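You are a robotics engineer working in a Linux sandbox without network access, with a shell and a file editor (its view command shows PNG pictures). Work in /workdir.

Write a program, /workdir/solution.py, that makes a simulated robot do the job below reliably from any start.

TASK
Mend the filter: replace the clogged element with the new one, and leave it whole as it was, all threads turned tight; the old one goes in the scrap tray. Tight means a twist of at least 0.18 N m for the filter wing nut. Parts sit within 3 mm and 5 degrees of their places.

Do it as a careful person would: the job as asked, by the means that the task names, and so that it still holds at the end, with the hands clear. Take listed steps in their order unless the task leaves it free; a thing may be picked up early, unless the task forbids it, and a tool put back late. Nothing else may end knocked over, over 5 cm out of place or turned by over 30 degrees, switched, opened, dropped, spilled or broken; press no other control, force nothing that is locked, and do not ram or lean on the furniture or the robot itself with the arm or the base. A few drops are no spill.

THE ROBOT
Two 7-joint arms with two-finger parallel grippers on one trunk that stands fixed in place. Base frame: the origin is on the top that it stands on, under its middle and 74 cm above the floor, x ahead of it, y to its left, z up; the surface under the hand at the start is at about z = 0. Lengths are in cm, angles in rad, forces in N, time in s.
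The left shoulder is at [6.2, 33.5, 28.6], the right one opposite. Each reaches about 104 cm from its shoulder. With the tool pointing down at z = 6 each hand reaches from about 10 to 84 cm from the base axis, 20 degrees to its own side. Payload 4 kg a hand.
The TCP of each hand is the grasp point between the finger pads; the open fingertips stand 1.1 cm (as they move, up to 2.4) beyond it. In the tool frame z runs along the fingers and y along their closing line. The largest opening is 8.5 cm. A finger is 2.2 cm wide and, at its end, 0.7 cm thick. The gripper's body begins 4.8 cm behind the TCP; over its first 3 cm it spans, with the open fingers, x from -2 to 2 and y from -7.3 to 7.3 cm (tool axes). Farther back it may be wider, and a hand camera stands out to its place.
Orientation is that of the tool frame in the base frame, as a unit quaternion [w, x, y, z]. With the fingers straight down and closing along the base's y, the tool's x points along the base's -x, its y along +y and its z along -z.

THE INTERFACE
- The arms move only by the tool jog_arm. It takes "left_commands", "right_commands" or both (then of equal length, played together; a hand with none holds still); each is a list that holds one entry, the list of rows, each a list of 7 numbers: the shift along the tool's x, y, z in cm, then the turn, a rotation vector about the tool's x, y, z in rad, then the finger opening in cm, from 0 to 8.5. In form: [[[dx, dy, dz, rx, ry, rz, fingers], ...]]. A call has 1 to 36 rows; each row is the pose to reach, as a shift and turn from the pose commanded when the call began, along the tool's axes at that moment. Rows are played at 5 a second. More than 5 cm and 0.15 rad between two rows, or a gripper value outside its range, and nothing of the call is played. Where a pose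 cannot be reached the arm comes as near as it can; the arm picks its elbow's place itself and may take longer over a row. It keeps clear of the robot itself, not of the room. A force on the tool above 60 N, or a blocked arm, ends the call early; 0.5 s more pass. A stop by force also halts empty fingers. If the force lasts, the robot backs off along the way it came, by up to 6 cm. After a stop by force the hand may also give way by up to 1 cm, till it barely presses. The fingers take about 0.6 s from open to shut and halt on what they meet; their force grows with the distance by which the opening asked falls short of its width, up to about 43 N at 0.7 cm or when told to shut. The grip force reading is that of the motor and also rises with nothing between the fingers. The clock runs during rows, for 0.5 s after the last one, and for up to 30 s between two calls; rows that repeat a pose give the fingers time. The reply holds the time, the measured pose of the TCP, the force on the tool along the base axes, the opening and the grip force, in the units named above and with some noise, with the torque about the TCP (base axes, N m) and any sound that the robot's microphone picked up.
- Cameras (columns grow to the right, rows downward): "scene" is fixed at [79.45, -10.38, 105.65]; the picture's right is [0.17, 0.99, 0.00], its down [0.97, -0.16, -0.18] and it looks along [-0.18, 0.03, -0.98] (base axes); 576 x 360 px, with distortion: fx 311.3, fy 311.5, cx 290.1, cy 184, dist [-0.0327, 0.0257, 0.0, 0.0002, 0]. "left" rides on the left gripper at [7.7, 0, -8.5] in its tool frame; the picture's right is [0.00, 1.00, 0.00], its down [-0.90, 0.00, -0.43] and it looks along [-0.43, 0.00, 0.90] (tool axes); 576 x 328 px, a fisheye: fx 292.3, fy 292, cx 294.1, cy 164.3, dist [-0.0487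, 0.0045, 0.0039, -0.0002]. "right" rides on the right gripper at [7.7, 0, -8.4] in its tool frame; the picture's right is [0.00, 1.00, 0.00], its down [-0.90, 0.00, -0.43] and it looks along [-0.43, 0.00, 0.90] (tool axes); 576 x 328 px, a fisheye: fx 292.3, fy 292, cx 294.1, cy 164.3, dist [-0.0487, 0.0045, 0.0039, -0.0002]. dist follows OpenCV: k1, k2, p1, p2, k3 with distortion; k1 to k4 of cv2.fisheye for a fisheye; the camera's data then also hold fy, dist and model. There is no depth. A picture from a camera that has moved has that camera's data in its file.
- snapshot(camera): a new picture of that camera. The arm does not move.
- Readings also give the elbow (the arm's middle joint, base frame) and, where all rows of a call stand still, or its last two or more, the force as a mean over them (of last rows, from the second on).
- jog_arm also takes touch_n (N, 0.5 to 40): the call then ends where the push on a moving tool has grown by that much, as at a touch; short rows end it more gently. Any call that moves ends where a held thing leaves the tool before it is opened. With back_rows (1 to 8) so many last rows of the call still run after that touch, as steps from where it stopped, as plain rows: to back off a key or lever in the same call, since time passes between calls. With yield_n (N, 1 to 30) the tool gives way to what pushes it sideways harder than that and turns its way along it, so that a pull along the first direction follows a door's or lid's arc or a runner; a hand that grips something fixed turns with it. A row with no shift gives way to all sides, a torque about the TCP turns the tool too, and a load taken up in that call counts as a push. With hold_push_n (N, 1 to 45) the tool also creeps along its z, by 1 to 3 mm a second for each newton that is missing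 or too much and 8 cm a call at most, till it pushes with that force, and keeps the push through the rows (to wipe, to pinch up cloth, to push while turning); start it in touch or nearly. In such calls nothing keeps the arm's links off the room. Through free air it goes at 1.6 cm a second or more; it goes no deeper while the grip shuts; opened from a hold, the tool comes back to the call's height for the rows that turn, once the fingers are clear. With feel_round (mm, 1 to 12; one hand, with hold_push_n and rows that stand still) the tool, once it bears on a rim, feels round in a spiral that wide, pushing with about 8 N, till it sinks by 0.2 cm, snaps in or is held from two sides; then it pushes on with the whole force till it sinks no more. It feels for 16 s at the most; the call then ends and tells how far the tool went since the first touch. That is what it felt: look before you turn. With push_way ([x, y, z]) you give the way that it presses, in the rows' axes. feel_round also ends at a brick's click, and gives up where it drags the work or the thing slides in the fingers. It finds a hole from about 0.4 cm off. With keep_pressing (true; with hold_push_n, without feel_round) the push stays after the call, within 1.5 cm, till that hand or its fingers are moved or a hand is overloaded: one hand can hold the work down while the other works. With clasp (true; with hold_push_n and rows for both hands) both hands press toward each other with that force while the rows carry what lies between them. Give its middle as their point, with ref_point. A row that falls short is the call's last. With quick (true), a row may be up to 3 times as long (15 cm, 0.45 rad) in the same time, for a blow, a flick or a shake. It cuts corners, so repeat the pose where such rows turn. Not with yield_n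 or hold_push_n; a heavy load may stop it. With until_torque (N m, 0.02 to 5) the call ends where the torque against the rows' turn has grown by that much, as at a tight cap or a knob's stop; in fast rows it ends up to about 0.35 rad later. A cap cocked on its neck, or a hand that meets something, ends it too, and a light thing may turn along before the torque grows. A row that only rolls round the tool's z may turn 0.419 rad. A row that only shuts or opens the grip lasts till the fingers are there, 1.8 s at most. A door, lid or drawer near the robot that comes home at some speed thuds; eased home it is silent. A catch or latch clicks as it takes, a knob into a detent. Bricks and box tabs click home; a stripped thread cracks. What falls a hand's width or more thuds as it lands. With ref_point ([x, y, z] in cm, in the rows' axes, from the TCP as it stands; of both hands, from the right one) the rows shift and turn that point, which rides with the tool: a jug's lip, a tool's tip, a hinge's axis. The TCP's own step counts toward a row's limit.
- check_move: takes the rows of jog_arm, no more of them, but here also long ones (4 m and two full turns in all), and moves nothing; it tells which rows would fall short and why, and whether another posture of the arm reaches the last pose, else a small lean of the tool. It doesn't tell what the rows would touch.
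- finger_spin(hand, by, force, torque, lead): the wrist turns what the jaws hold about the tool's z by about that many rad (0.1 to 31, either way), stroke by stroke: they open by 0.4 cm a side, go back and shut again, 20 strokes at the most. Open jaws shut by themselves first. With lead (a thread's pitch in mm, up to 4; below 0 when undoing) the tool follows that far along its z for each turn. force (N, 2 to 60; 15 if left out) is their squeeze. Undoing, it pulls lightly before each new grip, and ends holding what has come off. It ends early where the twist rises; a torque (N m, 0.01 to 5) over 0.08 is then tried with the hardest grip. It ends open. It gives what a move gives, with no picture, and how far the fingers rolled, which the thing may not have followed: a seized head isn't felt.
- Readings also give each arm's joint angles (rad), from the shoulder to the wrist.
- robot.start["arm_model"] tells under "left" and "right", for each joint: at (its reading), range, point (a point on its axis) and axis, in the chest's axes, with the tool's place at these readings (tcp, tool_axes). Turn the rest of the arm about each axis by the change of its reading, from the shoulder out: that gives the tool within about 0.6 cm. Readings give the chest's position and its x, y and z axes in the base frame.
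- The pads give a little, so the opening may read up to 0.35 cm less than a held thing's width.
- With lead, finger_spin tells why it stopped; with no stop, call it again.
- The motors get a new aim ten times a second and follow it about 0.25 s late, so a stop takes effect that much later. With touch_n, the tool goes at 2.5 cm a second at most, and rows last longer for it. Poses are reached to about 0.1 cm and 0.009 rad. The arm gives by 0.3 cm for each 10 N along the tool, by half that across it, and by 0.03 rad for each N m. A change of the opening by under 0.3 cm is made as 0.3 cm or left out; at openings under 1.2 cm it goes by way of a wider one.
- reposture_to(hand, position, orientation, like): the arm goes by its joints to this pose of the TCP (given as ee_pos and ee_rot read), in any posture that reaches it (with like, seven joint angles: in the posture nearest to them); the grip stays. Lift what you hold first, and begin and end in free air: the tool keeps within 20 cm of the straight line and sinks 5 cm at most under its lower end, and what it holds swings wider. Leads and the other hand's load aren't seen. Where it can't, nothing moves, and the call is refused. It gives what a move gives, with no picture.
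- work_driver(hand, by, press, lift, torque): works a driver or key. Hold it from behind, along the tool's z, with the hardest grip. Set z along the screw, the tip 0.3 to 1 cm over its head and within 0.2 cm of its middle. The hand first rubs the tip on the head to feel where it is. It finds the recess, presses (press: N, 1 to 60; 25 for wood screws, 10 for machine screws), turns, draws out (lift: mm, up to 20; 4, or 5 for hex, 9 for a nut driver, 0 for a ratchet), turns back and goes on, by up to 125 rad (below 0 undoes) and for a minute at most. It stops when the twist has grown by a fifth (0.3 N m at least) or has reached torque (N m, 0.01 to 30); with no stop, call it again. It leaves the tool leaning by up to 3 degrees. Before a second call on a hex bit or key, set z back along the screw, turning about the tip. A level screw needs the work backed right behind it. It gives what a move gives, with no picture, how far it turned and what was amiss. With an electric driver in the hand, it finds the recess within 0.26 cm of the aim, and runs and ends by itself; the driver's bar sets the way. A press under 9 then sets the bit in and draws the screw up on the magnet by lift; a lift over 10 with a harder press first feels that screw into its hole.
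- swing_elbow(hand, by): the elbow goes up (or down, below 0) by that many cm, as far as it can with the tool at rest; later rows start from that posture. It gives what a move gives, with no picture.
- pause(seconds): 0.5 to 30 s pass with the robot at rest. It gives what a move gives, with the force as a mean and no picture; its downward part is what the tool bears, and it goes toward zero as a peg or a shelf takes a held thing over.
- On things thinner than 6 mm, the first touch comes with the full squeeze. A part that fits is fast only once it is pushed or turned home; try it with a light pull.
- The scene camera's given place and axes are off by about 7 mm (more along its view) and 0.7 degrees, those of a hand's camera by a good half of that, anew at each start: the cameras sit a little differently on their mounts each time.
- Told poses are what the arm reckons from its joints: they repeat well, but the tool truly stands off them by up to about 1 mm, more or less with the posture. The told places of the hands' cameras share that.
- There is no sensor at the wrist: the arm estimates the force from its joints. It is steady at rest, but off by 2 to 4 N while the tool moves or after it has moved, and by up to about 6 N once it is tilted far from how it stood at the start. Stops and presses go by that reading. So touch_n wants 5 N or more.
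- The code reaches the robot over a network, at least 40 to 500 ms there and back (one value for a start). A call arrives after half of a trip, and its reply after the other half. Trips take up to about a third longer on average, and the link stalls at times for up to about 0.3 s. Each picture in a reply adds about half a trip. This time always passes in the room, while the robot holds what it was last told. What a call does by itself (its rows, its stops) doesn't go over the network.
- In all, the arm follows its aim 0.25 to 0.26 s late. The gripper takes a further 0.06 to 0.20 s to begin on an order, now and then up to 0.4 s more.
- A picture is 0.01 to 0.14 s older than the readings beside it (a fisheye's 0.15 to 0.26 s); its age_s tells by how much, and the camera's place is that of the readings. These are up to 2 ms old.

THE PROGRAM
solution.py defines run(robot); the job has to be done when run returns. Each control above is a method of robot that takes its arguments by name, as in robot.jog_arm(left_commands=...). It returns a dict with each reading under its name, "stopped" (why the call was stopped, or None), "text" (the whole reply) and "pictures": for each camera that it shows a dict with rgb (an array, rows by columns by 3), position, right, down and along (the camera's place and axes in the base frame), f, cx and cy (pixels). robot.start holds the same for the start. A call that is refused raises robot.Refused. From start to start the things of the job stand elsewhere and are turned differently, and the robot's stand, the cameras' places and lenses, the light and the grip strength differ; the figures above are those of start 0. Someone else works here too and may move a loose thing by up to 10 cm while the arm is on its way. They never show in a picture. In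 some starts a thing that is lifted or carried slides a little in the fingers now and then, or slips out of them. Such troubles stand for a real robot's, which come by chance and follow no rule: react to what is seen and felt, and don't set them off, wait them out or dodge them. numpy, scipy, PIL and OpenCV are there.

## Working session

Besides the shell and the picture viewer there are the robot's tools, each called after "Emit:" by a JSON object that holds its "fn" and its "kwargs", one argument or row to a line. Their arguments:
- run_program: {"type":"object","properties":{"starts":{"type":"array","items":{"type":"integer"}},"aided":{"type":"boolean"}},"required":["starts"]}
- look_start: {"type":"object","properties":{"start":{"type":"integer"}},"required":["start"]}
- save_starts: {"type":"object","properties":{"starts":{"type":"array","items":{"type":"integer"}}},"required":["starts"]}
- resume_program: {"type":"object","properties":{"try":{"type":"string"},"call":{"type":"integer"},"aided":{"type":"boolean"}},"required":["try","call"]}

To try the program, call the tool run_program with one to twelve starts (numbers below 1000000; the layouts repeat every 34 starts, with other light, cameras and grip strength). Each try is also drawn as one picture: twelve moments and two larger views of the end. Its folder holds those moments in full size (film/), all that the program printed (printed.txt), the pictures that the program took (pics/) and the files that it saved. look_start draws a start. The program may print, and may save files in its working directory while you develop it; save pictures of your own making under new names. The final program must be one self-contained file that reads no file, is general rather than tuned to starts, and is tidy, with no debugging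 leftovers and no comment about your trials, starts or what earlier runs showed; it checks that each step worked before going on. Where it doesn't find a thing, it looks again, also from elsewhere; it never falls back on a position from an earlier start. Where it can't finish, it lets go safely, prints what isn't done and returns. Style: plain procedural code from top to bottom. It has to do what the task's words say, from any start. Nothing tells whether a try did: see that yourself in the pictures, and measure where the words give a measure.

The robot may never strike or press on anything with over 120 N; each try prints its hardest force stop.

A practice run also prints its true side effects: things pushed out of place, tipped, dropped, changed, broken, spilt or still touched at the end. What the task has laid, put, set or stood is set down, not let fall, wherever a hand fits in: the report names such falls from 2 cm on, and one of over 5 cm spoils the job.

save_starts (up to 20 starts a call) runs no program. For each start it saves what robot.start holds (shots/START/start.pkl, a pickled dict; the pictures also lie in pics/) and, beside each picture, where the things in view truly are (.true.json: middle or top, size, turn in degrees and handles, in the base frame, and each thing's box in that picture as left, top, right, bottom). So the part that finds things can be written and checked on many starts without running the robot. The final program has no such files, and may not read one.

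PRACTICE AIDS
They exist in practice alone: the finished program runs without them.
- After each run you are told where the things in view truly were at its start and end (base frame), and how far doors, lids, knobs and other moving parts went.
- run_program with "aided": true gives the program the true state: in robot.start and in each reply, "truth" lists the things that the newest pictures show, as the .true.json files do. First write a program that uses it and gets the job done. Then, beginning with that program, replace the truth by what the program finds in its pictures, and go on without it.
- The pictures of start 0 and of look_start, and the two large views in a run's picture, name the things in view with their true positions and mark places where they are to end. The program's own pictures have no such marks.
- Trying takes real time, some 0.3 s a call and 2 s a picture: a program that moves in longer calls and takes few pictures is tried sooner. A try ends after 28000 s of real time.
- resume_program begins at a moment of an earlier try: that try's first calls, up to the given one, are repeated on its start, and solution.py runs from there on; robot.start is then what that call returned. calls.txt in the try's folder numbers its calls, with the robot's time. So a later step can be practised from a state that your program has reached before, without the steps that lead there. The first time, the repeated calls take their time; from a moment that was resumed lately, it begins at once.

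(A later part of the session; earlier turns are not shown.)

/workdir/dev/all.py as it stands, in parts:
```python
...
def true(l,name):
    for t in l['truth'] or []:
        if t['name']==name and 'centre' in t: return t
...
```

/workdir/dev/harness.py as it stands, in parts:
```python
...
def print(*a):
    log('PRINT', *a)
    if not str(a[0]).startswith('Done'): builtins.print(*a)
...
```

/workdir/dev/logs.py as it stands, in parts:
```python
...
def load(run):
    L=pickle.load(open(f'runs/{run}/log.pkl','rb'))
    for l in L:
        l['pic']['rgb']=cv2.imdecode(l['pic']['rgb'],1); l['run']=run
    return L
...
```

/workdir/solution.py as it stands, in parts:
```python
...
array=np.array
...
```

```bash
cd /workdir && sed -n 330,720p dev/core.py
```

```text
        rise[distance(grid, found[-1]) < 1.2 * PARTS[part]['radius']] = 0
    return found


def behind_board(xy):
    """How far the points are beyond the board's back edge, where the leaflet stands."""
    centre, axes = site['board']
    return (xy - centre) @ axes[1] - BOARD_SIZE[1] / 2


def spot(pic, part, around, reach, misses=()):
    """The best place for a loose part within reach of a point, but not where it was missed twice."""
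    pic, size = without_decoys(pic, part), PARTS[part]['radius'] / 5
    xy = level_grid(around, 0, int(reach / size) + 15, size)[..., :2]
    allowed = (distance(xy, around) < reach) & (inside(xy, *site['board'], BOARD_SIZE) > -25)
    allowed &= behind_board(xy) < 12
    best = dict(score=0)
    for blob in blobs(pic, part, at_height(xy, floor_at(xy) + PARTS[part]['height'] / 2), allowed):
        for lying in (False, True):
            place = fit_part(pic, part, blob, float(floor_at(blob)), lying)
            if place['score'] > best['score'] and sum(distance(place['xy'], miss) < 1.5 for miss in misses) < 2:
                best = place
    return best


def fit_rectangle(pics, colour, sign, z, size, around, reach):
    """The rectangle with the colour inside (sign 1) or round it (sign -1): centre, axes and score."""
    cell, band = 0.5, 3
    half = int((np.hypot(*size) / 2 + band) / cell)
    grid = level_grid(around, z, half + int(reach / cell), cell)
    seen, count = np.zeros((2, *grid.shape[:2]))
    for pic in pics:
        layer, clear = sample(pic, [colour, 'clear'], grid).transpose(2, 0, 1)
        seen, count = seen + layer * clear, count + clear
    seen = np.float32(seen / np.maximum(count, 0.5))
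    offsets = level_grid((0, 0), 0, half, cell)[..., :2]
    fits = []
    for angle in np.arange(0, np.pi, 0.025):
        axes = np.array([[np.cos(angle), np.sin(angle)], [-np.sin(angle), np.cos(angle)]])
        depth = inside(offsets, 0, axes, size)
        kernel = np.float32(sign * np.clip(depth / cell, -1, 1) * (abs(depth) < band))
        score = cv2.matchTemplate(seen, kernel / kernel[kernel > 0].sum(), cv2.TM_CCORR)
        i, j = np.unravel_index(score.argmax(), score.shape)
        fits.append((grid[i + half, j + half, :2], axes, score[i, j]))
    return max(fits, key=lambda fit: fit[2])


# ---------------------------------------------------------------- planning

def pose(yaw, lean):
    """The tool's rotation: pointing down, then leaning so that its camera comes on top."""
    return Rot.from_euler('ZY', [yaw, np.pi + lean])


def easy_yaw(hand, xy):
    """The yaw that leaves the wrist in the middle of its range."""
    return np.arctan2(xy[1] - shoulder[hand][1], xy[0] - shoulder[hand][0]) + np.pi


def within_reach(hand, tcp, yaw, lean):
    """The nearest TCP at the same height that the arm reaches with some room to spare."""
    wrist = tcp - WRIST * pose(yaw, lean).apply(UP) - shoulder[hand]
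    out = np.hypot(*wrist[:2])
    near, far = np.sqrt(np.clip(np.square([27, 71.5]) - wrist[2] ** 2, 20 ** 2, 69.5 ** 2))
    return tcp + at_height(wrist * (np.clip(out, near, far) / out - 1), 0)


def strain(hand, tcp, yaw, lean):
    """How near the wrist's joints come to their limits with the elbow up; over 1 is too near."""
    if distance(within_reach(hand, tcp, yaw, lean), tcp) > 0.01:
        return np.inf
    x, y, z = pose(yaw, lean).as_matrix().T
    wrist = tcp - WRIST * z - shoulder[hand]
    span = np.linalg.norm(wrist)
    side = np.cross(UP, wrist) / np.hypot(*wrist[:2])
    drop = np.arccos((FOREARM ** 2 + span ** 2 - UPPER_ARM ** 2) / (2 * FOREARM * span))
    forearm = Rot.from_rotvec(side * drop).apply(wrist / span)
    swivel = np.arctan2(z @ side, z @ np.cross(side, forearm))
    spin = np.arctan2(forearm @ y, forearm @ x)
    bend = np.arccos(forearm @ z)
    return max(abs(swivel) / 2, abs(spin) / 2.7, bend / 1.9, 0.25 / bend)


def eased(hand, tcp, yaw, lean):
    """A pose at the same height that the arm takes with ease: drawn in, and leaning less if need be."""
    for share in np.linspace(1, 0, 6):
        goal = within_reach(hand, tcp, yaw, share * lean), yaw, share * lean
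        if strain(hand, *goal) < 1:
            break
    return goal


def clearance(part, tcp, yaw, lean, gap):
    """The least distance between the hand at this pose and everything but the part."""
    balls = hand_balls(gap)
    points = tcp + pose(yaw, lean).apply(balls[:, :3])
    xy, z, stud, axes = points[:, :2], points[:, 2], site['stud'], site['board'][1]
    blocks = [(distance(xy, stud) - 0.5, STUD_TOP), (distance(xy, stud) - BOWL_RADIUS, BOWL_TOP),
              (-inside(xy, stud, axes, PORTS_SIZE), PORTS_TOP), (-inside(xy, stud, axes, PLATE_SIZE), PLATE_TOP),
              (abs(inside(xy, *site['tray'], TRAY_SIZE) - 0.3) - 0.3, TRAY_RIM),
              (0.9 * (2 + z / 2 - behind_board(xy)), LEAFLET_TOP),
              (np.where(np.arange(len(z)) < 10, np.inf, 0), BOARD_TOP)]
    for other, place in where.items():
        if other != part:
            hull = outline(other, place)
            blocks.append((distance(xy, place['xy']) - distance(hull, place['xy']).max(), hull[:, 2].max()))
    return min((np.hypot(np.maximum(beside, 0), np.maximum(z - top, 0)) - balls[:, 3]).min() for beside, top in blocks)


def ways_to_grip(part, place, easy):
    """Each as (place, yaw, lean, the lean to set it down with, how awkward it is).

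    A lying part is stood up by changing the lean; where there is no room for that, it is only laid elsewhere.
    """
    if place['lying']:
        ends = [place] if part in ('wing nut', 'canister') else [place, dict(place, heading=place['heading'] + np.pi)]
        leans = [(np.pi, 0, 1.15), (np.pi, -0.4, 1.15), (np.pi, -0.7, 0.87), (0, 0.4, -0.75), (0, 0.8, -0.75)]
        leans += [(flip, lean, lean) for flip in (0, np.pi) for lean in (0, 0.4)]
        return [(end, end['heading'] + flip, lean, down, np.pi / 2 - abs(down - lean))
                for end in ends for flip, lean, down in leans]
    yaws = [(easy + 0.4 * i, 0) for i in range(-6, 7)]
    if part == 'wing nut':
        yaws = [(place['heading'] + flip + off, abs(off) - FLAT) for flip in (0, np.pi) for off in (-FLAT, -0.8, 0.8)]
    leans = [0] if on_stud(place) else [0, 0.15, 0.3, 0.45, 0.6, -0.3]
    return [(place, yaw, lean, lean, abs(lean) + off) for yaw, off in yaws for lean in leans]


def hold_from(part, plan):
    """The plan, and with it where the part's middle and its and the fingers' outer points will be in the tool frame."""
    back = pose(plan['yaw'], plan['lean']).inv()
    tips = [[side * FINGER_HALF_WIDTH, 0, fingertip(plan['width'])] for side in (-1, 1)]
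    return dict(plan, part=part, exact=False, middle=back.apply(middle(part, plan['place']) - plan['tcp']),
                points=np.vstack([back.apply(outline(part, plan['place']) - plan['tcp']), tips]))


def landing(hold, xy, floor, yaw):
    """The TCP at which a held part stands at xy on that floor."""
    turn = pose(yaw, hold['down'])
    return at_height(xy - turn.apply(hold['middle'])[:2], floor - turn.apply(hold['points'])[:, 2].min())


def free_spot(hold):
    """A roomy spot on the board for a held part, best in the left hand's reach, and a yaw to set it down with."""
    part, hand, (centre, axes) = hold['part'], hold['hand'], site['board']
    spots = centre + np.array([(along, back) for along in range(-29, 30) for back in range(-9, 10)]) @ axes
    room = [-inside(spots, site['stud'], axes, PLATE_SIZE), -inside(spots, *site['tray'], TRAY_SIZE) - 1]
    room += [distance(spots, where[other]['xy']) - PARTS[other]['radius'] for other in where if other != part]
    room = np.min(room + [distance(spots, xy) - 3 for xy in blocked], 0) - PARTS[part]['radius']
    merit = np.minimum(room, 6) - 0.03 * distance(spots, site['stud']) + 0.02 * behind_board(spots)
    merit += 0.7 * (distance(spots, shoulder['right']) > 64)    # leaves room where both hands reach
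    merit += 10 * (abs(distance(spots, shoulder['left']) - 48) < 17)
    for xy in [spots[i] for i in np.argsort(-merit) if room[i] > 1]:
        for yaw in easy_yaw(hand, xy) + np.array([0, 0.8, -0.8, 1.3, -1.3, 1.7, -1.7]):
            goal = landing(hold, xy, BOARD_TOP, yaw), yaw, hold['down']
            if strain(hand, *goal) < 0.9 and clearance(part, *goal, hold['gap']) > 0.5:
                return xy, yaw
    return None


def plan_grip(part, place):
    """The best grip: with room round the hand, the wrist at ease, and upright and left-handed if it can be."""
    spec, lying, plans = PARTS[part], place['lying'], []
    width = spec['span'] if lying else spec['width']
    gap = min(8.5, width + 2) if lying else spec['opening']
    level = 5 + (STUD_TOP if on_stud(place) else outline(part, place)[:, 2].max())
    for hand in ['left'] if on_stud(place) else PARKING:
        easy = easy_yaw(hand, place['xy'])
        for end, yaw, lean, down, awkward in ways_to_grip(part, place, easy):
            yaw = easy + wrap(yaw - easy)
            above_middle = 0.1 * spec['height'] if lying else spec['pinch'] - spec['height'] / 2
            pinch = middle(part, end) + above_middle * attitude(end)[:, 2]
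            off_floor = (place['floor'] + 0.1 + FINGER_HALF_WIDTH * abs(np.sin(lean)) - pinch[2]) / np.cos(lean)
            depth = max(0.3 if lying else spec['depth'], fingertip(width) + off_floor)
            tcp = pinch - depth * pose(yaw, lean).apply(UP)
            effort = max(strain(hand, tcp, yaw, lean), strain(hand, at_height(tcp, level), yaw, lean))
            room = 1 if on_stud(place) else clearance(part, tcp, yaw, lean, gap)
            if effort < 1 and room > -1.2:
                cost = effort + 0.1 * abs(yaw - easy) + 3 * awkward - min(room, 1) + 0.7 * (hand == 'right')
                plans.append(dict(cost=cost, hand=hand, place=end, tcp=tcp, level=level, yaw=yaw, lean=lean,
                                  down=down, gap=gap, width=width))
    holds = (hold_from(part, plan) for plan in sorted(plans, key=lambda plan: plan['cost']))
    return next((hold for hold in holds if not lying or free_spot(hold)), None)


# ---------------------------------------------------------------- moving

def stance(hand):
    """The commanded position, yaw and lean; like the wrist, the yaw counts on past a half turn."""
    position, turn = aim[hand]
    across = turn.apply([0, 1, 0])
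    rough = easy_yaw(hand, position) + now[hand + '_joint angles'][6] * (1 if hand == 'right' else -1)
    yaw = rough + wrap(np.arctan2(-across[0], across[1]) - rough)
    return position, yaw, (pose(yaw, 0).inv() * turn).as_rotvec()[1]


def check_hold():
    """Notice a part that has left the fingers; near the stud it may have dropped onto it."""
    if held and now[held['hand'] + '_finger_gap'] < held['width'] - 0.7:
        part, tcp = held['part'], measured(held['hand'])[0]
        opening[held['hand']] = held['gap']
        where[part] = stud_place(part)
        if distance(tcp, site['stud']) > 7:
            where[part].update(xy=tcp[:2], lost=True)
        held.clear()
        raise Trouble(f'the {part} slipped out of the fingers')


def play(robot, hand, rows, **limits):
    """Play rows of shifts and turns; True if one of the limits, such as touch_n, stopped them."""
    rows = np.c_[rows, np.full(len(rows), opening[hand])]
    now.update(robot.jog_arm(**{hand + '_commands': [rows.tolist()]}, **limits))
    position, turn = aim[hand]
    position, turn = position + turn.apply(rows[-1, :3]), turn * Rot.from_rotvec(rows[-1, 3:6])
    shift, twist = measured(hand)[0] - position, (turn.inv() * measured(hand)[1]).as_rotvec()
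    astray = bool(now['stopped']) or np.linalg.norm(shift) > 0.8 or np.linalg.norm(twist) > 0.08
    share = 1 if astray or 'hold_push_n' in limits else 0 if limits else 0.3
    aim[hand] = position + share * shift, turn * Rot.from_rotvec(share * twist)
    check_hold()
    if astray and not limits:
        raise Trouble(f'the {hand} hand did not get where it was sent')
    return astray


def shares(count):
    """Fractions of a way in so many rows, and a row of rest at its end."""
    return np.minimum(np.arange(1, count + 2) / count, 1)


def move(robot, hand, goal, yaw=None, lean=None, step=2, **limits):
    """Go straight to a pose, by that step a row; True if one of the limits stopped the hand."""
    start, *angles = stance(hand)
    turn = np.zeros(2) if yaw is None else np.subtract([yaw, lean], angles)
    count = int(max(np.linalg.norm(goal - start) / step, np.linalg.norm(turn) / 0.11)) + 1
    way = [(start + (goal - start) * u, pose(*(angles + turn * u))) for u in shares(count)]
    for stretch in np.array_split(np.arange(len(way)), 1 + len(way) // 26):
        position, back = aim[hand][0], aim[hand][1].inv()
        rows = [[*back.apply(way[i][0] - position), *(back * way[i][1]).as_rotvec()] for i in stretch]
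        if play(robot, hand, rows, **limits):
            return True
    return False


def fingers(robot, hand, gap):
    opening[hand] = gap
    play(robot, hand, np.zeros((2, 6)))
    return now[hand + '_finger_gap']


def rise(robot, hand, z, **limits):
    """Go up to that height, as straight as the arm can; True if one of the limits stopped the hand."""
    tcp, yaw, lean = stance(hand)
    return z > tcp[2] + 0.2 and move(robot, hand, *eased(hand, at_height(tcp, z), yaw, lean), step=1.5, **limits)


def safe_level(hand, new_lean=0):
    """The TCP's height at which the hand, and what it holds, pass over the filter at any lean on the way."""
    balls, leans = hand_balls(8.5), (stance(hand)[2], 0, new_lean)
    if hand == held.get('hand'):
        balls = np.vstack([balls, np.c_[held['points'], np.full(len(held['points']), 0.3)]])
    return FILTER_TOP + 1 - min((pose(0, lean).apply(balls[:, :3])[:, 2] - balls[:, 3]).min()
                                for lean in np.linspace(min(leans), max(leans), 7))


def travel(robot, hand, goal, yaw, lean):
    """Go to a pose in free air: up, across and down, unless it is close by."""
    start, yaw_before, lean_before = stance(hand)
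    if distance(start, goal) > 1.5 or abs(yaw - yaw_before) + abs(lean - lean_before) > 0.3:
        level = max(start[2], goal[2], safe_level(hand, lean))
        rise(robot, hand, level)
        move(robot, hand, *eased(hand, at_height(goal, level), yaw, lean))
    move(robot, hand, goal, yaw, lean)


def descend(robot, hand, tcp, beyond=0):
    """Go down to tcp, or that far beyond it, by touch; tells how far above it the hand stopped."""
    height = measured(hand)[0][2] - tcp[2]
    for _ in range(6):
        if height > 1.5:
            touched = move(robot, hand, tcp + 1.2 * UP, step=0.5, touch_n=8)
        else:
            touched = move(robot, hand, tcp - beyond * UP, step=0.12, touch_n=6)
        before, height = height, measured(hand)[0][2] - tcp[2]
        if height < 0.2 or (touched and before - height < 0.15):
            break
    return height


def park(robot, hand):
    """Take the hand out to its side, and bring the arm into its usual posture."""
    goal = PARKING[hand]
    if distance(aim[hand][0], goal) < 2:
        return
    yaw = easy_yaw(hand, goal)
    travel(robot, hand, goal, yaw, 0)
    if np.abs(now[hand + '_joint angles'])[[2, 4]].max() > 0.8:
        usual = [(yaw - np.pi) * (1 if hand == 'right' else -1), 0.2, 0, 1.5, 0, 1.45, 0]
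        now.update(robot.reposture_to(hand=hand, position=goal.tolist(), like=usual,
                                      orientation=np.roll(pose(yaw, 0).as_quat(), 1).tolist()))
        aim[hand] = measured(hand)


def make_way_for(robot, hand):
    park(robot, 'right' if hand == 'left' else 'left')


def look_down(robot, xy, z=26):
    """A picture from above xy, by the left hand unless the right one is much nearer."""
    hand = 'left' if distance(xy, shoulder['left']) < max(68, distance(xy, shoulder['right'])) else 'right'
    make_way_for(robot, hand)
    yaw, opening[hand] = easy_yaw(hand, xy), 8.5
    travel(robot, hand, within_reach(hand, at_height(xy, z), yaw, 0.3), yaw, 0.3)
    return look(robot, hand)


# ---------------------------------------------------------------- finding things

def lay_out(pics):
    """Note roughly where the filter, the board and the tray are; False unless the pictures show all three."""
    grid = level_grid((50, 0), SEAT + 5, 70, 0.75)
    fits = [fit_part(pic, 'canister', xy, SEAT, False) for pic in pics for xy in blobs(pic, 'canister', grid, True)]
    canister = max(fits, key=lambda fit: fit['score'], default=dict(score=0))
    if canister['score'] < 0.36:
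        return False
    centre, axes, board_score = fit_rectangle(pics, 'green', -1, BOARD_TOP, BOARD_SIZE, canister['xy'], 8)
    *tray, tray_score = fit_rectangle(pics, 'red', 1, 3, TRAY_SIZE, centre, 35)
    axes = axes * np.sign((tray[0] - canister['xy']) @ axes[1])
    site.update(stud=canister['xy'], board=(centre, axes), tray=tuple(tray))
    return board_score > 0.35 and tray_score > 0.45


def calibrate(robot, hand):
    """Look at the nut's hub from several sides; this corrects the hand's camera and gives the stud's place."""
    make_way_for(robot, hand)
    opening[hand], easy, sightings = NUT['opening'], easy_yaw(hand, site['stud']), []
    travel(robot, hand, within_reach(hand, at_height(site['stud'], 30), easy, 0), easy, 0)
    top = CANISTER_TOP + NUT['face'][0]
    hub = at_height(fit_part(look(robot, hand), 'canister', site['stud'], SEAT, False)['xy'], top)

    def errors(guess):
        pixels = [project(dict(pic, fix=guess[:6]), guess[6:]) - pixel for pic, pixel in sightings]
        return np.r_[np.ravel(pixels) / 0.4, guess[:3] / 0.25, guess[3:6] / 0.005, (guess[8] - top) / 0.03]

    for z, turn in ((27, 0), (27, 1.5), (21, 1.5), (21, 0), (21, -1.5), (27, -1.5)):
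        move(robot, hand, at_height(hub, z), easy + turn, 0)
        pic = look(robot, hand)
        centre = face_centre(pic, 'wing nut', hub, CANISTER_TOP, 1.8)
        if centre is not None:
            sightings.append((pic, project(pic, centre)))
            fit = least_squares(errors, np.r_[mount[hand], hub], loss='soft_l1')
            mount[hand], hub = fit.x[:6], fit.x[6:]
    if not sightings or (np.hypot(*fit.fun[:-7].reshape(-1, 2).T) < 5).sum() < 5:
        mount[hand] = np.zeros(6)
        raise Trouble(f'the {hand} camera did not get a steady view of the wing nut')
    return hub[:2]


def search(robot, part, misses=()):
    """Look for a lost part: round its last place, then all over the board, then from the scene camera."""
    last, (centre, axes) = where[part]['xy'], site['board']
    views = [centre + np.array([along, back]) @ axes for along in range(-36, 37, 12) for back in (-16, -2, 12)]
    for xy in [last] + sorted(views, key=lambda view: distance(view, last)):
        place = spot(look_down(robot, xy), part, xy, 16, misses)
        if place['score'] > 0.3:
            return place
    for hand in PARKING:
        park(robot, hand)
    place = spot(look(robot, 'scene'), part, centre, 60, misses)
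    if place['score'] < 0.3:
        raise Trouble(f'the {part} is nowhere to be seen')
    return place


def refresh(robot):
    """See from the scene camera whether somebody has moved one of the big loose parts."""
    pic = look(robot, 'scene')
    for part in ('canister', 'new element'):
        if part != held.get('part') and not on_stud(where[part]):
            place = spot(pic, part, where[part]['xy'], 13)
            if place['score'] > 0.4 and distance(place['xy'], where[part]['xy']) > 2.5:
                where[part] = place


def find_tray(robot):
    """Note where the tray is now."""
    last, pics = site['tray'][0], []
    for xy in (last, (last + site['stud']) / 2):
        pics.append(look_down(robot, xy))
        *tray, score = fit_rectangle(pics, 'red', 1, 3, TRAY_SIZE, last, 13)
        if score > 0.4:
            site['tray'] = tuple(tray)
            return
```

```bash
cd /workdir && sed -n 720,1100p dev/core.py; cat dev/harness.py; cat dev/faults.py
```

```text
            return
    raise Trouble('the scrap tray is not to be seen')


def hover(robot, plan, level, lean):
    """Bring the open hand over the part that it is to grip."""
    hand = plan['hand']
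    make_way_for(robot, hand)
    opening[hand] = plan['gap']
    travel(robot, hand, *eased(hand, at_height(plan['tcp'], level), plan['yaw'], lean))


def close_look(robot, part, place):
    """The part's exact place, from just above where it is thought to be; None if it isn't there."""
    plan = plan_grip(part, place)
    if plan is None:
        return None
    hover(robot, plan, max(plan['level'], place['floor'] + PARTS[part]['height'] + 5), max(plan['lean'], 0))
    pic = look(robot, plan['hand'])
    if on_stud(place):
        return dict(place, heading=fit_part(pic, part, place['xy'], place['floor'], False, 6)['heading'])
    seen = spot(pic, part, place['xy'], PARTS[part]['radius'] + 2)
    if seen['score'] < 0.28:
        return None
    if 'face' in PARTS[part] and not seen['lying']:
        centre = face_centre(pic, part, seen['xy'], seen['floor'], 0.6)
        if centre is not None:
            seen['xy'] = centre[:2]
    return seen


def alike(place, other):
    return distance(place['xy'], other['xy']) < 1.2 and place['lying'] == other['lying']


def locate(robot, part):
    """Look closely at the part; if it isn't as expected, look once more and go by the better view."""
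    seen = close_look(robot, part, where[part])
    if seen and not alike(seen, where[part]):
        where[part] = seen
        again = close_look(robot, part, seen)
        if not again or alike(again, seen) or again['score'] > seen['score']:
            return again
    return seen


# ---------------------------------------------------------------- taking and setting down

def centre_grip(robot, part):
    """Shift the left hand's grip till the standing part is in the middle of it; False if that fails."""
    spec = PARTS[part]
    for _ in range(3):
        pic, tcp = look(robot, 'left'), measured('left')[0]
        centre = face_centre(pic, part, tcp, tcp[2] - spec['pinch'] - spec['depth'], 0.7)
        if centre is None:
            return False
        if distance(centre, tcp) < (0.1 if part == 'wing nut' else 0.18):
            return True
        fingers(robot, 'left', spec['opening'])
        move(robot, 'left', at_height(centre, tcp[2]), step=0.3)
        fingers(robot, 'left', 0)
    return False


def grip(robot, part, place):
    """Grip the part and lift it a little; False if the fingers don't meet what they should."""
    plan = plan_grip(part, place)
    if plan is None:
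        return False
    hand = plan['hand']
    hover(robot, plan, plan['level'], plan['lean'])
    over = aim[hand][0]
    if descend(robot, hand, plan['tcp']) < 1.5 and abs(fingers(robot, hand, 0) - plan['width']) < 0.45:
        plain = hand == 'left' and plan['lean'] == 0 and not place['lying']
        held.update(plan, exact=plain and (part == 'spring' or on_stud(place) or centre_grip(robot, part)))
        tcp = aim[hand][0]
        if not rise(robot, hand, tcp[2] + 2.5, touch_n=15):
            return True
        held.clear()
        descend(robot, hand, tcp)
    fingers(robot, hand, plan['gap'])
    move(robot, hand, over, step=1)
    return False


def take(robot, part):
    """Get the part into a hand, wherever it is now."""
    misses = []
    while not held:
        if len(misses) > 6:
            raise Trouble(f'the {part} could not be picked up')
        if where[part].get('lost'):
            where[part] = search(robot, part, misses)
        seen = locate(robot, part)
        if not (seen and grip(robot, part, seen)):
            misses.append(where[part]['xy'])
            where[part] = dict(where[part], lost=True)


def lower(robot, xy, floor, yaw):
    """Carry the held part over xy and lower it by touch; False if it meets something too early."""
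    hand, tcp = held['hand'], landing(held, xy, floor, yaw)
    free = STUD_TOP + 1 if distance(xy, site['stud']) < 1 else floor + 3.5
    travel(robot, hand, tcp + (free - floor) * UP, yaw, held['down'])
    if descend(robot, hand, tcp, 1) > 0.9:
        return False
    where[held['part']] = dict(xy=xy, floor=floor, lying=held['place']['lying'] and held['down'] == held['lean'],
                               heading=held['place']['heading'] + yaw - held['yaw'])
    return True


def release(robot):
    hand, gap = held['hand'], held['gap']
    held.clear()
    fingers(robot, hand, gap)
    rise(robot, hand, safe_level(hand))


def set_aside(robot, part):
    """Stand the part on a free spot of the board."""
    take(robot, part)
    refresh(robot)
    xy, yaw = free_spot(held) or (None, None)
    if xy is None:
        raise Trouble(f'there is no room for the {part}')
    if not lower(robot, xy, BOARD_TOP, yaw):
        blocked.append(xy)
        raise Trouble(f'something is in the way of the {part}')
    release(robot)


def put_back(robot):
    """Set the held part down just where and how it was taken."""
    held['down'] = held['lean']
    lower(robot, held['place']['xy'], held['place']['floor'], held['yaw'])
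    release(robot)


def take_exactly(robot, part):
    """Get the part upright and centred into the left hand, by way of the board if need be."""
    for _ in range(4):
        take(robot, part)
        if held['exact']:
            return
        set_aside(robot, part)
    raise Trouble(f'the {part} does not sit well in the fingers')


# ---------------------------------------------------------------- the wing nut

def roll(robot, by, step=0.35, **limits):
    """Turn the left hand anticlockwise about the stud; with the fingers shut it follows the thread."""
    climb = by * LEAD * (opening['left'] == 0)
    return play(robot, 'left', np.outer(shares(int(abs(by) / step) + 1), [0, 0, -climb, 0, 0, -by]), **limits)


def nut_tcp(foot):
    return at_height(site['stud'], foot + NUT['pinch'] + NUT['depth'])


def shut_on_nut(robot):
    if abs(fingers(robot, 'left', 0) - NUT['width']) > 0.45:
        raise Trouble('the fingers did not meet the hub of the wing nut')


def grip_nut(robot, way):
    """Grip the nut on the stud so that the fingers bear on its wings; way is 1 to undo it, -1 to tighten it."""
    make_way_for(robot, 'left')
    opening['left'], easy = NUT['opening'], easy_yaw('left', site['stud'])
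    travel(robot, 'left', at_height(site['stud'], 22), easy, 0)
    heading = fit_part(look(robot, 'left'), 'wing nut', site['stud'], CANISTER_TOP, False, 8)['heading']
    start = easy - 0.4 * way
    move(robot, 'left', at_height(site['stud'], 22), start + wrap(heading + way * FLAT - start, np.pi), 0)
    if descend(robot, 'left', nut_tcp(CANISTER_TOP + 0.05)) > 0.5:
        raise Trouble('the fingers did not get round the wing nut')
    shut_on_nut(robot)


def regrip_nut(robot, way, foot):
    """Let go of the nut, go back by half a turn and grip it again."""
    fingers(robot, 'left', NUT['opening'])
    roll(robot, -way * np.pi)
    move(robot, 'left', nut_tcp(foot))
    shut_on_nut(robot)


def nut_comes_off(robot):
    """Try the nut with a light pull; if the thread holds it, go back to where the pull began."""
    tcp, z = aim['left'][0], measured('left')[0][2]
    move(robot, 'left', tcp + 0.6 * UP, step=0.15, touch_n=10)
    if measured('left')[0][2] > z + 0.3:
        return True
    move(robot, 'left', tcp, step=0.3)
    return False


def twist(robot):
    """The mean twist against tightening that the left hand bears at rest."""
    readings = [robot.pause(seconds=0.5) for _ in range(3)]
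    now.update(readings[-1])
    return np.mean([reading['left_torque'][2] for reading in readings])


# ---------------------------------------------------------------- the steps of the job

def survey(robot):
    """Find the filter, the board, the tray and the new element, and correct the cameras."""
    for hand in PARKING:
        park(robot, hand)
    pics = [look(robot, 'scene')]
    views = [(48, 25), (48, 0), (48, -30)]
    while not lay_out(pics):
        if not views:
            raise Trouble('the filter, its board and the tray are not all to be seen')
        pics.append(look_down(robot, views.pop(0), 36))
    if distance(site['stud'], shoulder['right']) < 64:
        calibrate(robot, 'right')
    shift = calibrate(robot, 'left') - site['stud']
    site.update(stud=site['stud'] + shift, **{name: (site[name][0] + shift, site[name][1]) for name in ('board', 'tray')})
    mount['scene'][:3] += at_height(shift, 0) @ camera_frame(pics[0])[1]
    where.update({part: stud_place(part) for part in PARTS if part != 'new element'})
    where['new element'] = {'xy': site['stud'], **spot(pics[0], 'new element', site['stud'], 45)}
    if where['new element']['score'] < 0.3:
        where['new element'] = search(robot, 'new element')


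def bring_near(robot, part):
    """Move the part into the left hand's upright reach, if it is beyond that."""
    if held or where[part].get('lost') or distance(where[part]['xy'], shoulder['left']) > 65.5:
        set_aside(robot, part)


def undo_nut(robot):
    """Unscrew the nut by half turns till it comes off in the fingers."""
    grip_nut(robot, 1)
    end, turned = easy_yaw('left', site['stud']) + np.pi / 2, 0
    while turned < 18 * np.pi:
        by = end - stance('left')[1]
        roll(robot, by)
        turned += by
        if turned > 8 * np.pi and nut_comes_off(robot):
            place = dict(stud_place('wing nut'), heading=end - FLAT)
            held.update(hold_from('wing nut', dict(hand='left', place=place, tcp=nut_tcp(place['floor']), yaw=end,
                                                   lean=0, down=0, gap=NUT['opening'], width=NUT['width'])))
            return
        regrip_nut(robot, 1, min(CANISTER_TOP + turned * LEAD, NUT['seat']))
    raise Trouble('the wing nut does not come off')


def scrap(robot, part):
    """Stand the part in the tray, and see that it is there."""
    if not held:
        find_tray(robot)
    take_exactly(robot, part)
    yaw = easy_yaw('left', site['tray'][0])
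    centre = within_reach('left', landing(held, site['tray'][0], TRAY_FLOOR, yaw), yaw, 0)[:2]
    if not lower(robot, centre, TRAY_FLOOR, yaw):
        raise Trouble(f'the {part} does not go down into the tray')
    release(robot)
    find_tray(robot)
    if inside(centre, *site['tray'], TRAY_SIZE) < 3:
        raise Trouble(f'the {part} is not in the tray')


def refit(robot, part):
    """Lower the part over the stud onto its seat, and see that it sits there."""
    take_exactly(robot, part)
    stud, seat = site['stud'], PARTS[part]['seat']
    if not lower(robot, stud, seat, easy_yaw('left', stud)):
        raise Trouble(f'the {part} does not go down to its seat')
    release(robot)
    if 'face' in PARTS[part]:
        centre = face_centre(look(robot, 'left'), part, stud, seat, 0.6)
        if centre is None or distance(centre, stud) > 0.3:
            raise Trouble(f'the {part} does not sit on its seat')


def start_nut(robot):
    """Set the nut on the stud and turn it under a light push till the thread holds it."""
    take_exactly(robot, 'wing nut')
    yaw = easy_yaw('left', site['stud']) + np.pi / 2
    for attempt in range(12):
        offset = 0.07 * np.sqrt(attempt) * np.array([np.cos(2.4 * attempt), np.sin(2.4 * attempt)])
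        if not lower(robot, site['stud'] + offset, NUT['seat'], yaw):
            break
        roll(robot, -np.pi, 0.2, hold_push_n=4)
        if not nut_comes_off(robot):
            site['stud'] = site['stud'] + offset
            release(robot)
            return
    raise Trouble('the thread does not take the wing nut')


def tighten_nut(robot):
    """Run the nut down by half turns, then go on in small steps till the twist is there."""
    grip_nut(robot, -1)
    end, turned, near = easy_yaw('left', site['stud']) - np.pi / 2, 0, False
    idle = twist(robot)
    while turned < 14 * np.pi:
        if stance('left')[1] < end + 0.05:
            regrip_nut(robot, -1, CANISTER_TOP + 0.1)
        yaw = stance('left')[1]
        near = near or turned > 9 * np.pi - 0.01
        by = 0.1 if near else min(yaw - end, 9 * np.pi - turned)
        near = roll(robot, -by, until_torque=0.6) or near
        turned += max(yaw - stance('left')[1], 0.05)
        if near and now['left_torque'][2] - idle > TIGHT:
            loaded = twist(robot)
            fingers(robot, 'left', NUT['opening'])
            idle = twist(robot)
            if loaded - idle > TIGHT - 0.1:
                break
            shut_on_nut(robot)
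    else:
        raise Trouble('the wing nut does not get tight')
    rise(robot, 'left', 22)
    hub = face_centre(look(robot, 'left'), 'wing nut', site['stud'], CANISTER_TOP, 0.8)
    if hub is not None and distance(hub, site['stud']) > 0.35:
        raise Trouble('the wing nut is tight but stands too high')
    print(f'The wing nut is tight at about {loaded - idle:.2f} N m.')


def back_off(robot):
    """After a trouble: a held part is lifted and will be gripped anew; an empty hand opens and parks."""
    for hand in PARKING:
        if hand == held.get('hand'):
            held['exact'] = False
            rise(robot, hand, safe_level(hand))
        elif distance(aim[hand][0], PARKING[hand]) > 2:
            fingers(robot, hand, max(opening[hand], NUT['opening']))
            rise(robot, hand, safe_level(hand))
            park(robot, hand)


def insist(robot, attempts, step, *parts):
    """Do a step, and begin it again after each trouble; False if it never works."""
    for attempt in range(attempts):
        try:
            if attempt:
                back_off(robot)
            step(robot, *parts)
            return True
        except (Trouble, robot.Refused) as trouble:
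            print(f'Trouble: {trouble}.')
    return False


def run(robot):
    now.update(robot.start)
    for hand in PARKING:
        shoulder[hand] = np.add(now['arm_model'][hand]['point'][1], now['chest position'])
        aim[hand], opening[hand] = measured(hand), 8.5
    mount.update({camera: np.zeros(6) for camera in ('scene', 'left', 'right')})

    steps = [('find the filter', survey),
             ('bring the new element within reach', bring_near, 'new element'),
             ('undo the wing nut', undo_nut),
             ('set the wing nut aside', set_aside, 'wing nut'),
             ('set the canister aside', set_aside, 'canister'),
             ('set the spring aside', set_aside, 'spring'),
             ('put the old element in the tray', scrap, 'old element'),
             ('fit the new element', refit, 'new element'),
             ('refit the spring', refit, 'spring'),
             ('refit the canister', refit, 'canister'),
             ('start the wing nut on its thread', start_nut),
             ('tighten the wing nut', tighten_nut)]
    while steps and insist(robot, 6, *steps[0][1:]):
        print('Done:', steps.pop(0)[0])
    for what, *_ in steps:
        print('Not done:', what)
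    if held:
        insist(robot, 1, set_aside, held['part'])
    if held:
        insist(robot, 1, put_back)
    insist(robot, 2, back_off)


# ======== dev harness
import builtins, pickle, traceback
OUT, LOG, TRUE = [], [], {}
FAULTS = {}
TNAME = {'wing nut': 'filter wing nut', 'canister': 'filter canister', 'spring': 'filter spring', 'old element': 'clogged element', 'new element': 'new element'}
def fmt(v):
    if isinstance(v, dict): return '{' + ' '.join(f'{k}={fmt(x)}' for k, x in v.items() if k not in ('points', 'place', 'middle')) + '}' if 'rgb' not in v else 'pic'
    if isinstance(v, (list, tuple, np.ndarray)): return '(' + ' '.join(fmt(x) for x in v) + ')'
    if isinstance(v, (float, np.floating)): return '%.2f' % v
    return str(v)
def log(*a): OUT.append('%6.1f ' % now.get('clock', 0) + ' '.join(fmt(x) for x in a))
def print(*a):
    log('PRINT', *a)
    if not str(a[0]).startswith('Done'): builtins.print(*a)
class Proxy:
    def __init__(s, r): s.r = r; s.start = r.start; s.Refused = r.Refused
    def __getattr__(s, name):
        def call(**kw):
            r = getattr(s.r, name)(**kw)
            for t in r.get('truth') or []:
                if 'centre' in t: TRUE[t['name']] = t
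            if name == 'snapshot':
                r = {**now, **r}; cam = kw['camera']; h = cam if cam != 'scene' else 'left'
                pic = dict(r['pictures'][cam]); pic['rgb'] = cv2.imencode('.png', pic['rgb'])[1]; pic['fix'] = mount[cam].copy()
                tag = '/'.join(f.name for f in traceback.extract_stack()[:-2] if f.filename == traceback.extract_stack()[-1].filename and f.name not in ('run', 'wrapped', 'insist'))
                LOG.append(dict(tag=tag, cam=cam, pic=pic, truth=r.get('truth'), tcp=r[h + '_ee_pos'], rot=r[h + '_ee_rot'], gap=r[h + '_finger_gap'], t=r['clock'],
                                site=pickle.loads(pickle.dumps(site)), where=pickle.loads(pickle.dumps(where))))
                log('  pic', len(LOG) - 1, cam, tag, r[h + '_ee_pos'], 'q', r[h + '_joint angles'])
            elif name != 'pause':
                extra = [l for l in r['text'].split('\n') if not l.startswith(('left_', 'right_', 'chest', 'clock')) and 'joints allow' not in l]
                if name != 'jog_arm' or extra:
                    h = 'right' if 'right_commands' in kw or kw.get('hand') == 'right' else 'left'
                    log('  !!', name, h, [e[:150] for e in extra], r.get(h + '_ee_pos'), 'F', r.get(h + '_wrist_force'), 'q', r.get(h + '_joint angles'))
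            return r
        return call
def spy(name):
    f = globals()[name]
    def wrapped(*a, **k):
        r = f(*a, **k)
        t = [TRUE.get(TNAME[x]) for x in a if isinstance(x, str) and x in TNAME]
        log(name, [x for x in a if not isinstance(x, Proxy)][:4] if name != 'lay_out' else site, '->', r, *(['TRUE', t[0]['centre'], np.radians(t[0]['yaw']), t[0]['tilt']] if t and t[0] else []))
        return r
    globals()[name] = wrapped
for n in ('lay_out', 'calibrate', 'spot', 'face_centre', 'plan_grip', 'free_spot', 'descend', 'nut_comes_off', 'twist', 'grip', 'fingers'): spy(n)
core_run = run
def run(robot):
    try: core_run(Proxy(robot))
    except Exception: log(traceback.format_exc()); builtins.print(traceback.format_exc()[-600:])
    finally:
        log('END', site, mount)
        open('out.txt', 'w').write('\n'.join(OUT)); pickle.dump(LOG, open('log.pkl', 'wb'))
import zlib
RNG = []; PLAN = {}; COUNT = [0]
core_travel = travel
def travel(robot, hand, goal, yaw, lean):
    if not RNG:
        RNG.append(np.random.default_rng(zlib.crc32(robot.start['pictures']['scene']['rgb'].tobytes())))
        for k in RNG[0].choice(np.arange(11), NFAULT, replace=False): PLAN[int(k)] = RNG[0].choice(MODES)
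    if held and held['hand'] == hand and held['down'] == held['lean']:
        mode = PLAN.pop(COUNT[0], None); COUNT[0] += 1
        if mode:
            rng = RNG[0]; start, y0, l0 = stance(hand); level = max(start[2], goal[2], safe_level(hand))
            u = rng.uniform(0, 1); part = held['part']
            if mode == 'near':
                d = rng.uniform(0.5, 8.5); D = max(distance(start, goal), 1)
                u = min(d / D, 1) if distance(start, site['stud']) < 1 else max(1 - d / D, 0) if distance(goal, site['stud']) < 1 else u
                rise(robot, hand, level); move(robot, hand, within_reach(hand, at_height(start + u * (goal - start), level), y0, l0), y0 + u * (yaw - y0), l0)
                u = distance(aim[hand][0], site['stud'])
            elif mode == 'slip':
                if rng.uniform() < 0.3: rise(robot, hand, start[2] + u * (level - start[2]))
                else:
                    rise(robot, hand, level); move(robot, hand, within_reach(hand, at_height(start + u * (goal - start), level), y0, l0), y0 + u * (yaw - y0), l0)
            else:
                xy, _ = free_spot(held); xy = xy + 0.5 * (site['board'][0] + 20 * np.sign((xy - site['stud']) @ site['board'][1][0]) * site['board'][1][0] * [1, 1] - xy) * (inside(xy, *site['tray'], TRAY_SIZE) < -12)
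                g = at_height(xy, 1.5 + (7.5 if part != 'canister' else 11.5)); l = -0.95 if part in ('wing nut', 'spring') else -0.85
                for _ in range(60):
                    y = easy_yaw(hand, xy) + rng.uniform(-2.4, 2.4)
                    if strain(hand, g, y, l) < 1 and clearance(part, g, y, l, 8.5) > 0.5: break
                core_travel(robot, hand, *eased(hand, g, y, l))
            log('FAULT', mode, part, 'u', u, aim[hand][0]); builtins.print('FAULT', mode, part)
            keep = dict(held); held.clear(); fingers(robot, hand, min(8.5, keep['width'] + 2.5)); rise(robot, hand, aim[hand][0][2] + 5); fingers(robot, hand, 0); held.update(keep)
            robot.pause(seconds=2); robot.snapshot(camera='scene'); t = TRUE[TNAME[part]]; log('FELL', part, t['centre'], t['tilt'], 'rel', (t['centre'][:2] - site['stud']) @ site['board'][1].T)
            check_hold()
    core_travel(robot, hand, goal, yaw, lean)
```

```bash
cd /workdir && cat dev/off.py dev/logs.py dev/mkresume.py dev/t_plan.py; ls shots | head -50 | tr '\n' ' '; python3 -c "
import json
print(json.dumps(json.load(open('shots/0/pics/000_scene.true.json')))[:2500])"
```

```text
import sys,time; sys.path.insert(0,'/workdir/dev')
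from all import *
import core as C
from core import *
np.set_printoptions(precision=2,suppress=True,linewidth=200)
NAME={'wing nut':'filter wing nut','canister':'filter canister','spring':'filter spring','old element':'clogged element','new element':'new element'}
class Fake:
    def __init__(s,l): s.l=l
    def snapshot(s,camera):
        l=s.l; r={'pictures':{camera:{k:v for k,v in l['pic'].items() if k!='fix'}}}
        if camera!='scene': r.update({camera+'_ee_pos':l['tcp'],camera+'_ee_rot':l['rot'],camera+'_finger_gap':l['gap']})
        return r
def pic_of(l):
    mount[l['cam']]=np.array(l['pic'].get('fix',np.zeros(6)))
    return look(Fake(l),l['cam'])
def set_site(start):
    T={}
    for i in range(start%34,start%34+1):
        for cam in ('scene','left','right'):
            for t in json.load(open(f'/workdir/shots/{i}/pics/000_{cam}.true.json'))['things']:
                if 'centre' in t: T[t['name']]=t
    b=T['oil filter base'] if 'oil filter base' in T else T['filter canister']; a=np.radians(b['yaw']); ax=np.array([[np.cos(a),np.sin(a)],[-np.sin(a),np.cos(a)]]); F=np.array(b['centre'][:2])
    site.update(stud=F,board=(F+3*ax[1],ax),tray=(F+23.5*ax[0]+8*ax[1],ax))
def start_of(l): return int(l['run'].split('start')[-1].replace('shot',''))
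def set_where(l):
    where.clear()
    for p,n in NAME.items():
        t=true(l,n)
        if t and t['tilt']<10: where[p]=dict(xy=np.array(t['centre'][:2]),floor=t['foot_top_z'][0],lying=False,heading=np.radians(t['yaw']))
import pickle,cv2,numpy as np
def load(run):
    L=pickle.load(open(f'runs/{run}/log.pkl','rb'))
    for l in L:
        l['pic']['rgb']=cv2.imdecode(l['pic']['rgb'],1); l['run']=run
    return L
def mont(ims,cols,out,labels=None):
    h=max(i.shape[0] for i in ims);w=max(i.shape[1] for i in ims)
    W=np.zeros((h*((len(ims)+cols-1)//cols),w*cols,3),np.uint8)
    for k,i in enumerate(ims):
        i=np.ascontiguousarray(i if i.ndim==3 else np.dstack([i]*3)).astype(np.uint8)
        if labels: cv2.putText(i,str(labels[k]),(2,11),0,0.38,(0,255,255),1)
        W[h*(k//cols):h*(k//cols)+i.shape[0],w*(k%cols):w*(k%cols)+i.shape[1]]=i
    cv2.imwrite(out,W[...,::-1])
"""usage: mkresume.py RUN PIC 'code' ; code runs with robot, state as at that picture; STEP(i) continues the job"""
import sys,pickle,numpy as np
run,k,code=sys.argv[1],int(sys.argv[2]),sys.argv[3]
L=pickle.load(open(f'runs/{run}/log.pkl','rb'))
calls=[l.split() for l in open(f'runs/{run}/calls.txt') if l[0].isdigit()]
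n=[i for i,c in enumerate(calls) if c[-1]=='snapshot'][k]
while calls[n][-1]=='snapshot': n-=1
mount={c:np.zeros(6) for c in ('scene','left','right')}
for l in L: mount[l['cam']]=l['pic']['fix']
np.set_printoptions(precision=5,suppress=True,threshold=100000,legacy='1.25')
src=open('dev/core.py').read()+open('dev/harness.py').read()
src+=f'''
array=np.array
def core_run(robot):
    now.update(robot.start); site.update({L[k]['site']!r}); where.update({L[k]['where']!r}); mount.update({mount!r})
    for hand,s in (('left',1),('right',-1)):
        shoulder[hand]=np.array([6.2,33.5*s,28.6]); aim[hand]=measured(hand); opening[hand]=min(8.5,now[hand+'_finger_gap'])
    if 'clutter' not in site and 'note_clutter' in globals():
        back_off(robot); note_clutter(look(robot,'scene'))
'''+''.join('    '+l+'\n' for l in code.split('\n'))
open('solution.py','w').write(src); print('try',run,'call',calls[n][0],L[k]['tag'])
import sys; sys.path.insert(0,'dev')
from off import *
import collections
shoulder.update(left=np.array([6.2,33.5,28.6]),right=np.array([6.2,-33.5,28.6]))
rng=np.random.default_rng(0); out=collections.Counter(); t0=time.time(); worst=0
for k in range(int(sys.argv[1])):
    st=k%34; set_site(st); where.clear(); held.clear()
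    c,ax=site['board']
    part=list(PARTS)[rng.integers(5)]; lying=bool(rng.integers(2))
    # others
    for o in PARTS:
        if o!=part and o!='old element':
            pl=dict(xy=site['stud'],floor=1.5,heading=0,lying=False); p=dict(hand='left',place=pl,tcp=at_height(pl['xy'],1.5+PARTS[o]['pinch']+PARTS[o]['depth']),yaw=0,lean=0,down=0,gap=PARTS[o]['opening'],width=1)
            xy,_=free_spot(hold_from(o,p)); where[o]=dict(pl,xy=xy); held.clear()
    while True:
        xy=c+rng.uniform(-1,1,2)*[33,14]@ax
        if inside(xy,site['stud'],ax,PLATE_SIZE)<-PARTS[part]['radius'] and abs(inside(xy,*site['tray'],TRAY_SIZE))>PARTS[part]['radius'] and all(distance(xy,w['xy'])>PARTS[part]['radius']+PARTS[o]['radius'] for o,w in where.items()) and distance(xy,site['stud'])<25: break
    place=dict(xy=xy,floor=float(floor_at(xy)),lying=lying,heading=rng.uniform(0,6.28)); where[part]=place
    t=time.time(); plan=plan_grip(part,place)
    if plan is None: r='noplan'; print(st,part,lying,xy,round(distance(xy,shoulder['left'])),round(distance(xy,shoulder['right'])),(xy-site['stud'])@ax.T,round(place['heading']-np.arctan2(ax[0,1],ax[0,0]),1),place['floor'])
    else:
        xy2,_=free_spot(plan); r='relay' if lying and plan['down']==plan['lean'] else 'ok' if abs(distance(xy2,shoulder['left'])-48)<17 else 'far'
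    worst=max(worst,time.time()-t)
    out[part,lying,r]+=1
for k in sorted(out): print(k,out[k])
print(time.time()-t0,worst)
0 1 10 11 12 13 14 15 16 17 18 19 2 20 21 22 23 24 25 26 27 28 29 3 30 31 32 33 4 5 6 7 8 9 {"time_s": 0.0, "things": [{"name": "new element", "centre": [68.3, -20.9, 4.6], "size": [5.4, 5.1, 6.2], "yaw": 29.0, "tilt": 0, "foot_top_z": [1.5, 7.7], "box": [244, 203, 263, 222]}, {"name": "filter canister", "centre": [56.5, -7.0, 10.5], "size": [7.5, 7.5, 10.0], "yaw": 90.0, "tilt": 0, "foot_top_z": [5.5, 15.5], "box": [278, 152, 303, 181]}, {"name": "filter wing nut", "centre": [56.5, -7.0, 16.6], "size": [4.6, 1.8, 2.3], "yaw": 90.0, "tilt": 0, "foot_top_z": [15.5, 17.8], "box": [282, 157, 298, 165]}, {"name": "scrap tray", "top": [48.5, 16.5, 1.9], "size": [13.8, 12.8], "yaw": 90.0}, {"name": "oil filter leaflet", "centre": [22.6, -1.7, 13.3], "size": [42.0, 19.3, 26.5], "yaw": 79.0, "tilt": 0, "foot_top_z": [0.0, 26.5], "box": [217, 18, 357, 107]}, {"name": "scrap tray", "centre": [48.5, 16.5, 2.9], "size": [15.0, 14.0, 2.8], "yaw": 90.0, "tilt": 0, "foot_top_z": [1.5, 4.3], "box": [328, 113, 380, 162]}, {"name": "oil filter base", "centre": [56.5, -7.0, 8.9], "size": [14.4, 9.6, 14.7], "yaw": 90.0, "tilt": 0, "foot_top_z": [1.5, 16.2], "box": [268, 155, 312, 189]}, {"name": "oil filter parts board", "centre": [53.5, -7.0, 1.1], "size": [68.0, 30.0, 2.2], "yaw": 90.0, "tilt": 0, "foot_top_z": [0.0, 2.2], "box": [185, 108, 395, 225]}]}
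```

View /workdir/start0/pics/000_scene.png

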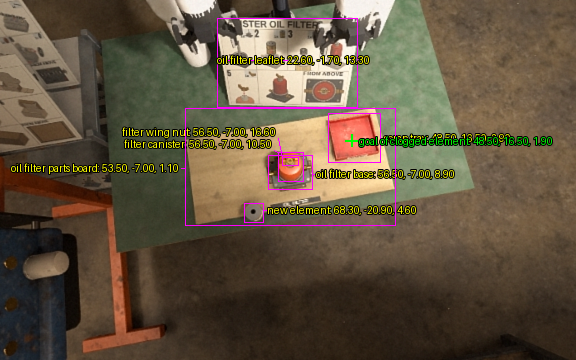

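```bash
cd /workdir && python3 - <<'E'
import json,numpy as np
for i in range(34):
    T={}
    for cam in ('scene','left','right'):
        for t in json.load(open(f'shots/{i}/pics/000_{cam}.true.json'))['things']:
            if 'centre' in t: T[t['name']]=t
    b=T['oil filter parts board']; a=np.radians(b['yaw']); ax=np.array([[np.cos(a),np.sin(a)],[-np.sin(a),np.cos(a)]])
    l=T.get('oil filter leaflet')
    if l: print(i,b['centre'][:2],b['yaw'],'leaf',l['centre'],'rel',np.round(ax@(np.array(l['centre'][:2])-b['centre'][:2]),1),'dyaw',l['yaw']-b['yaw'],l['size'],[n for n in T if 'filter' not in n and n not in('scrap tray','new element')])
    else: print(i,b['centre'],'none',list(T))
E
```

```text
0 [53.5, -7.0] 90.0 leaf [22.6, -1.7, 13.3] rel [ 5.3 30.9] dyaw -11.0 [42.0, 19.3, 26.5] []
1 [47.0, 18.5] 180.0 leaf [45.1, -14.2, 13.3] rel [ 1.9 32.7] dyaw -356.0 [42.0, 19.3, 26.5] []
2 [53.5, -7.0] 90.0 leaf [25.3, 5.2, 13.3] rel [12.2 28.2] dyaw 5.0 [42.0, 19.3, 26.5] []
3 [42.8, -2.5] 135.0 leaf [24.7, -23.6, 13.3] rel [-2.1 27.7] dyaw -2.0 [42.0, 19.3, 26.5] []Traceback (most recent call last):
  File "<stdin>", line 7, in <module>
KeyError: 'oil filter parts board'
```

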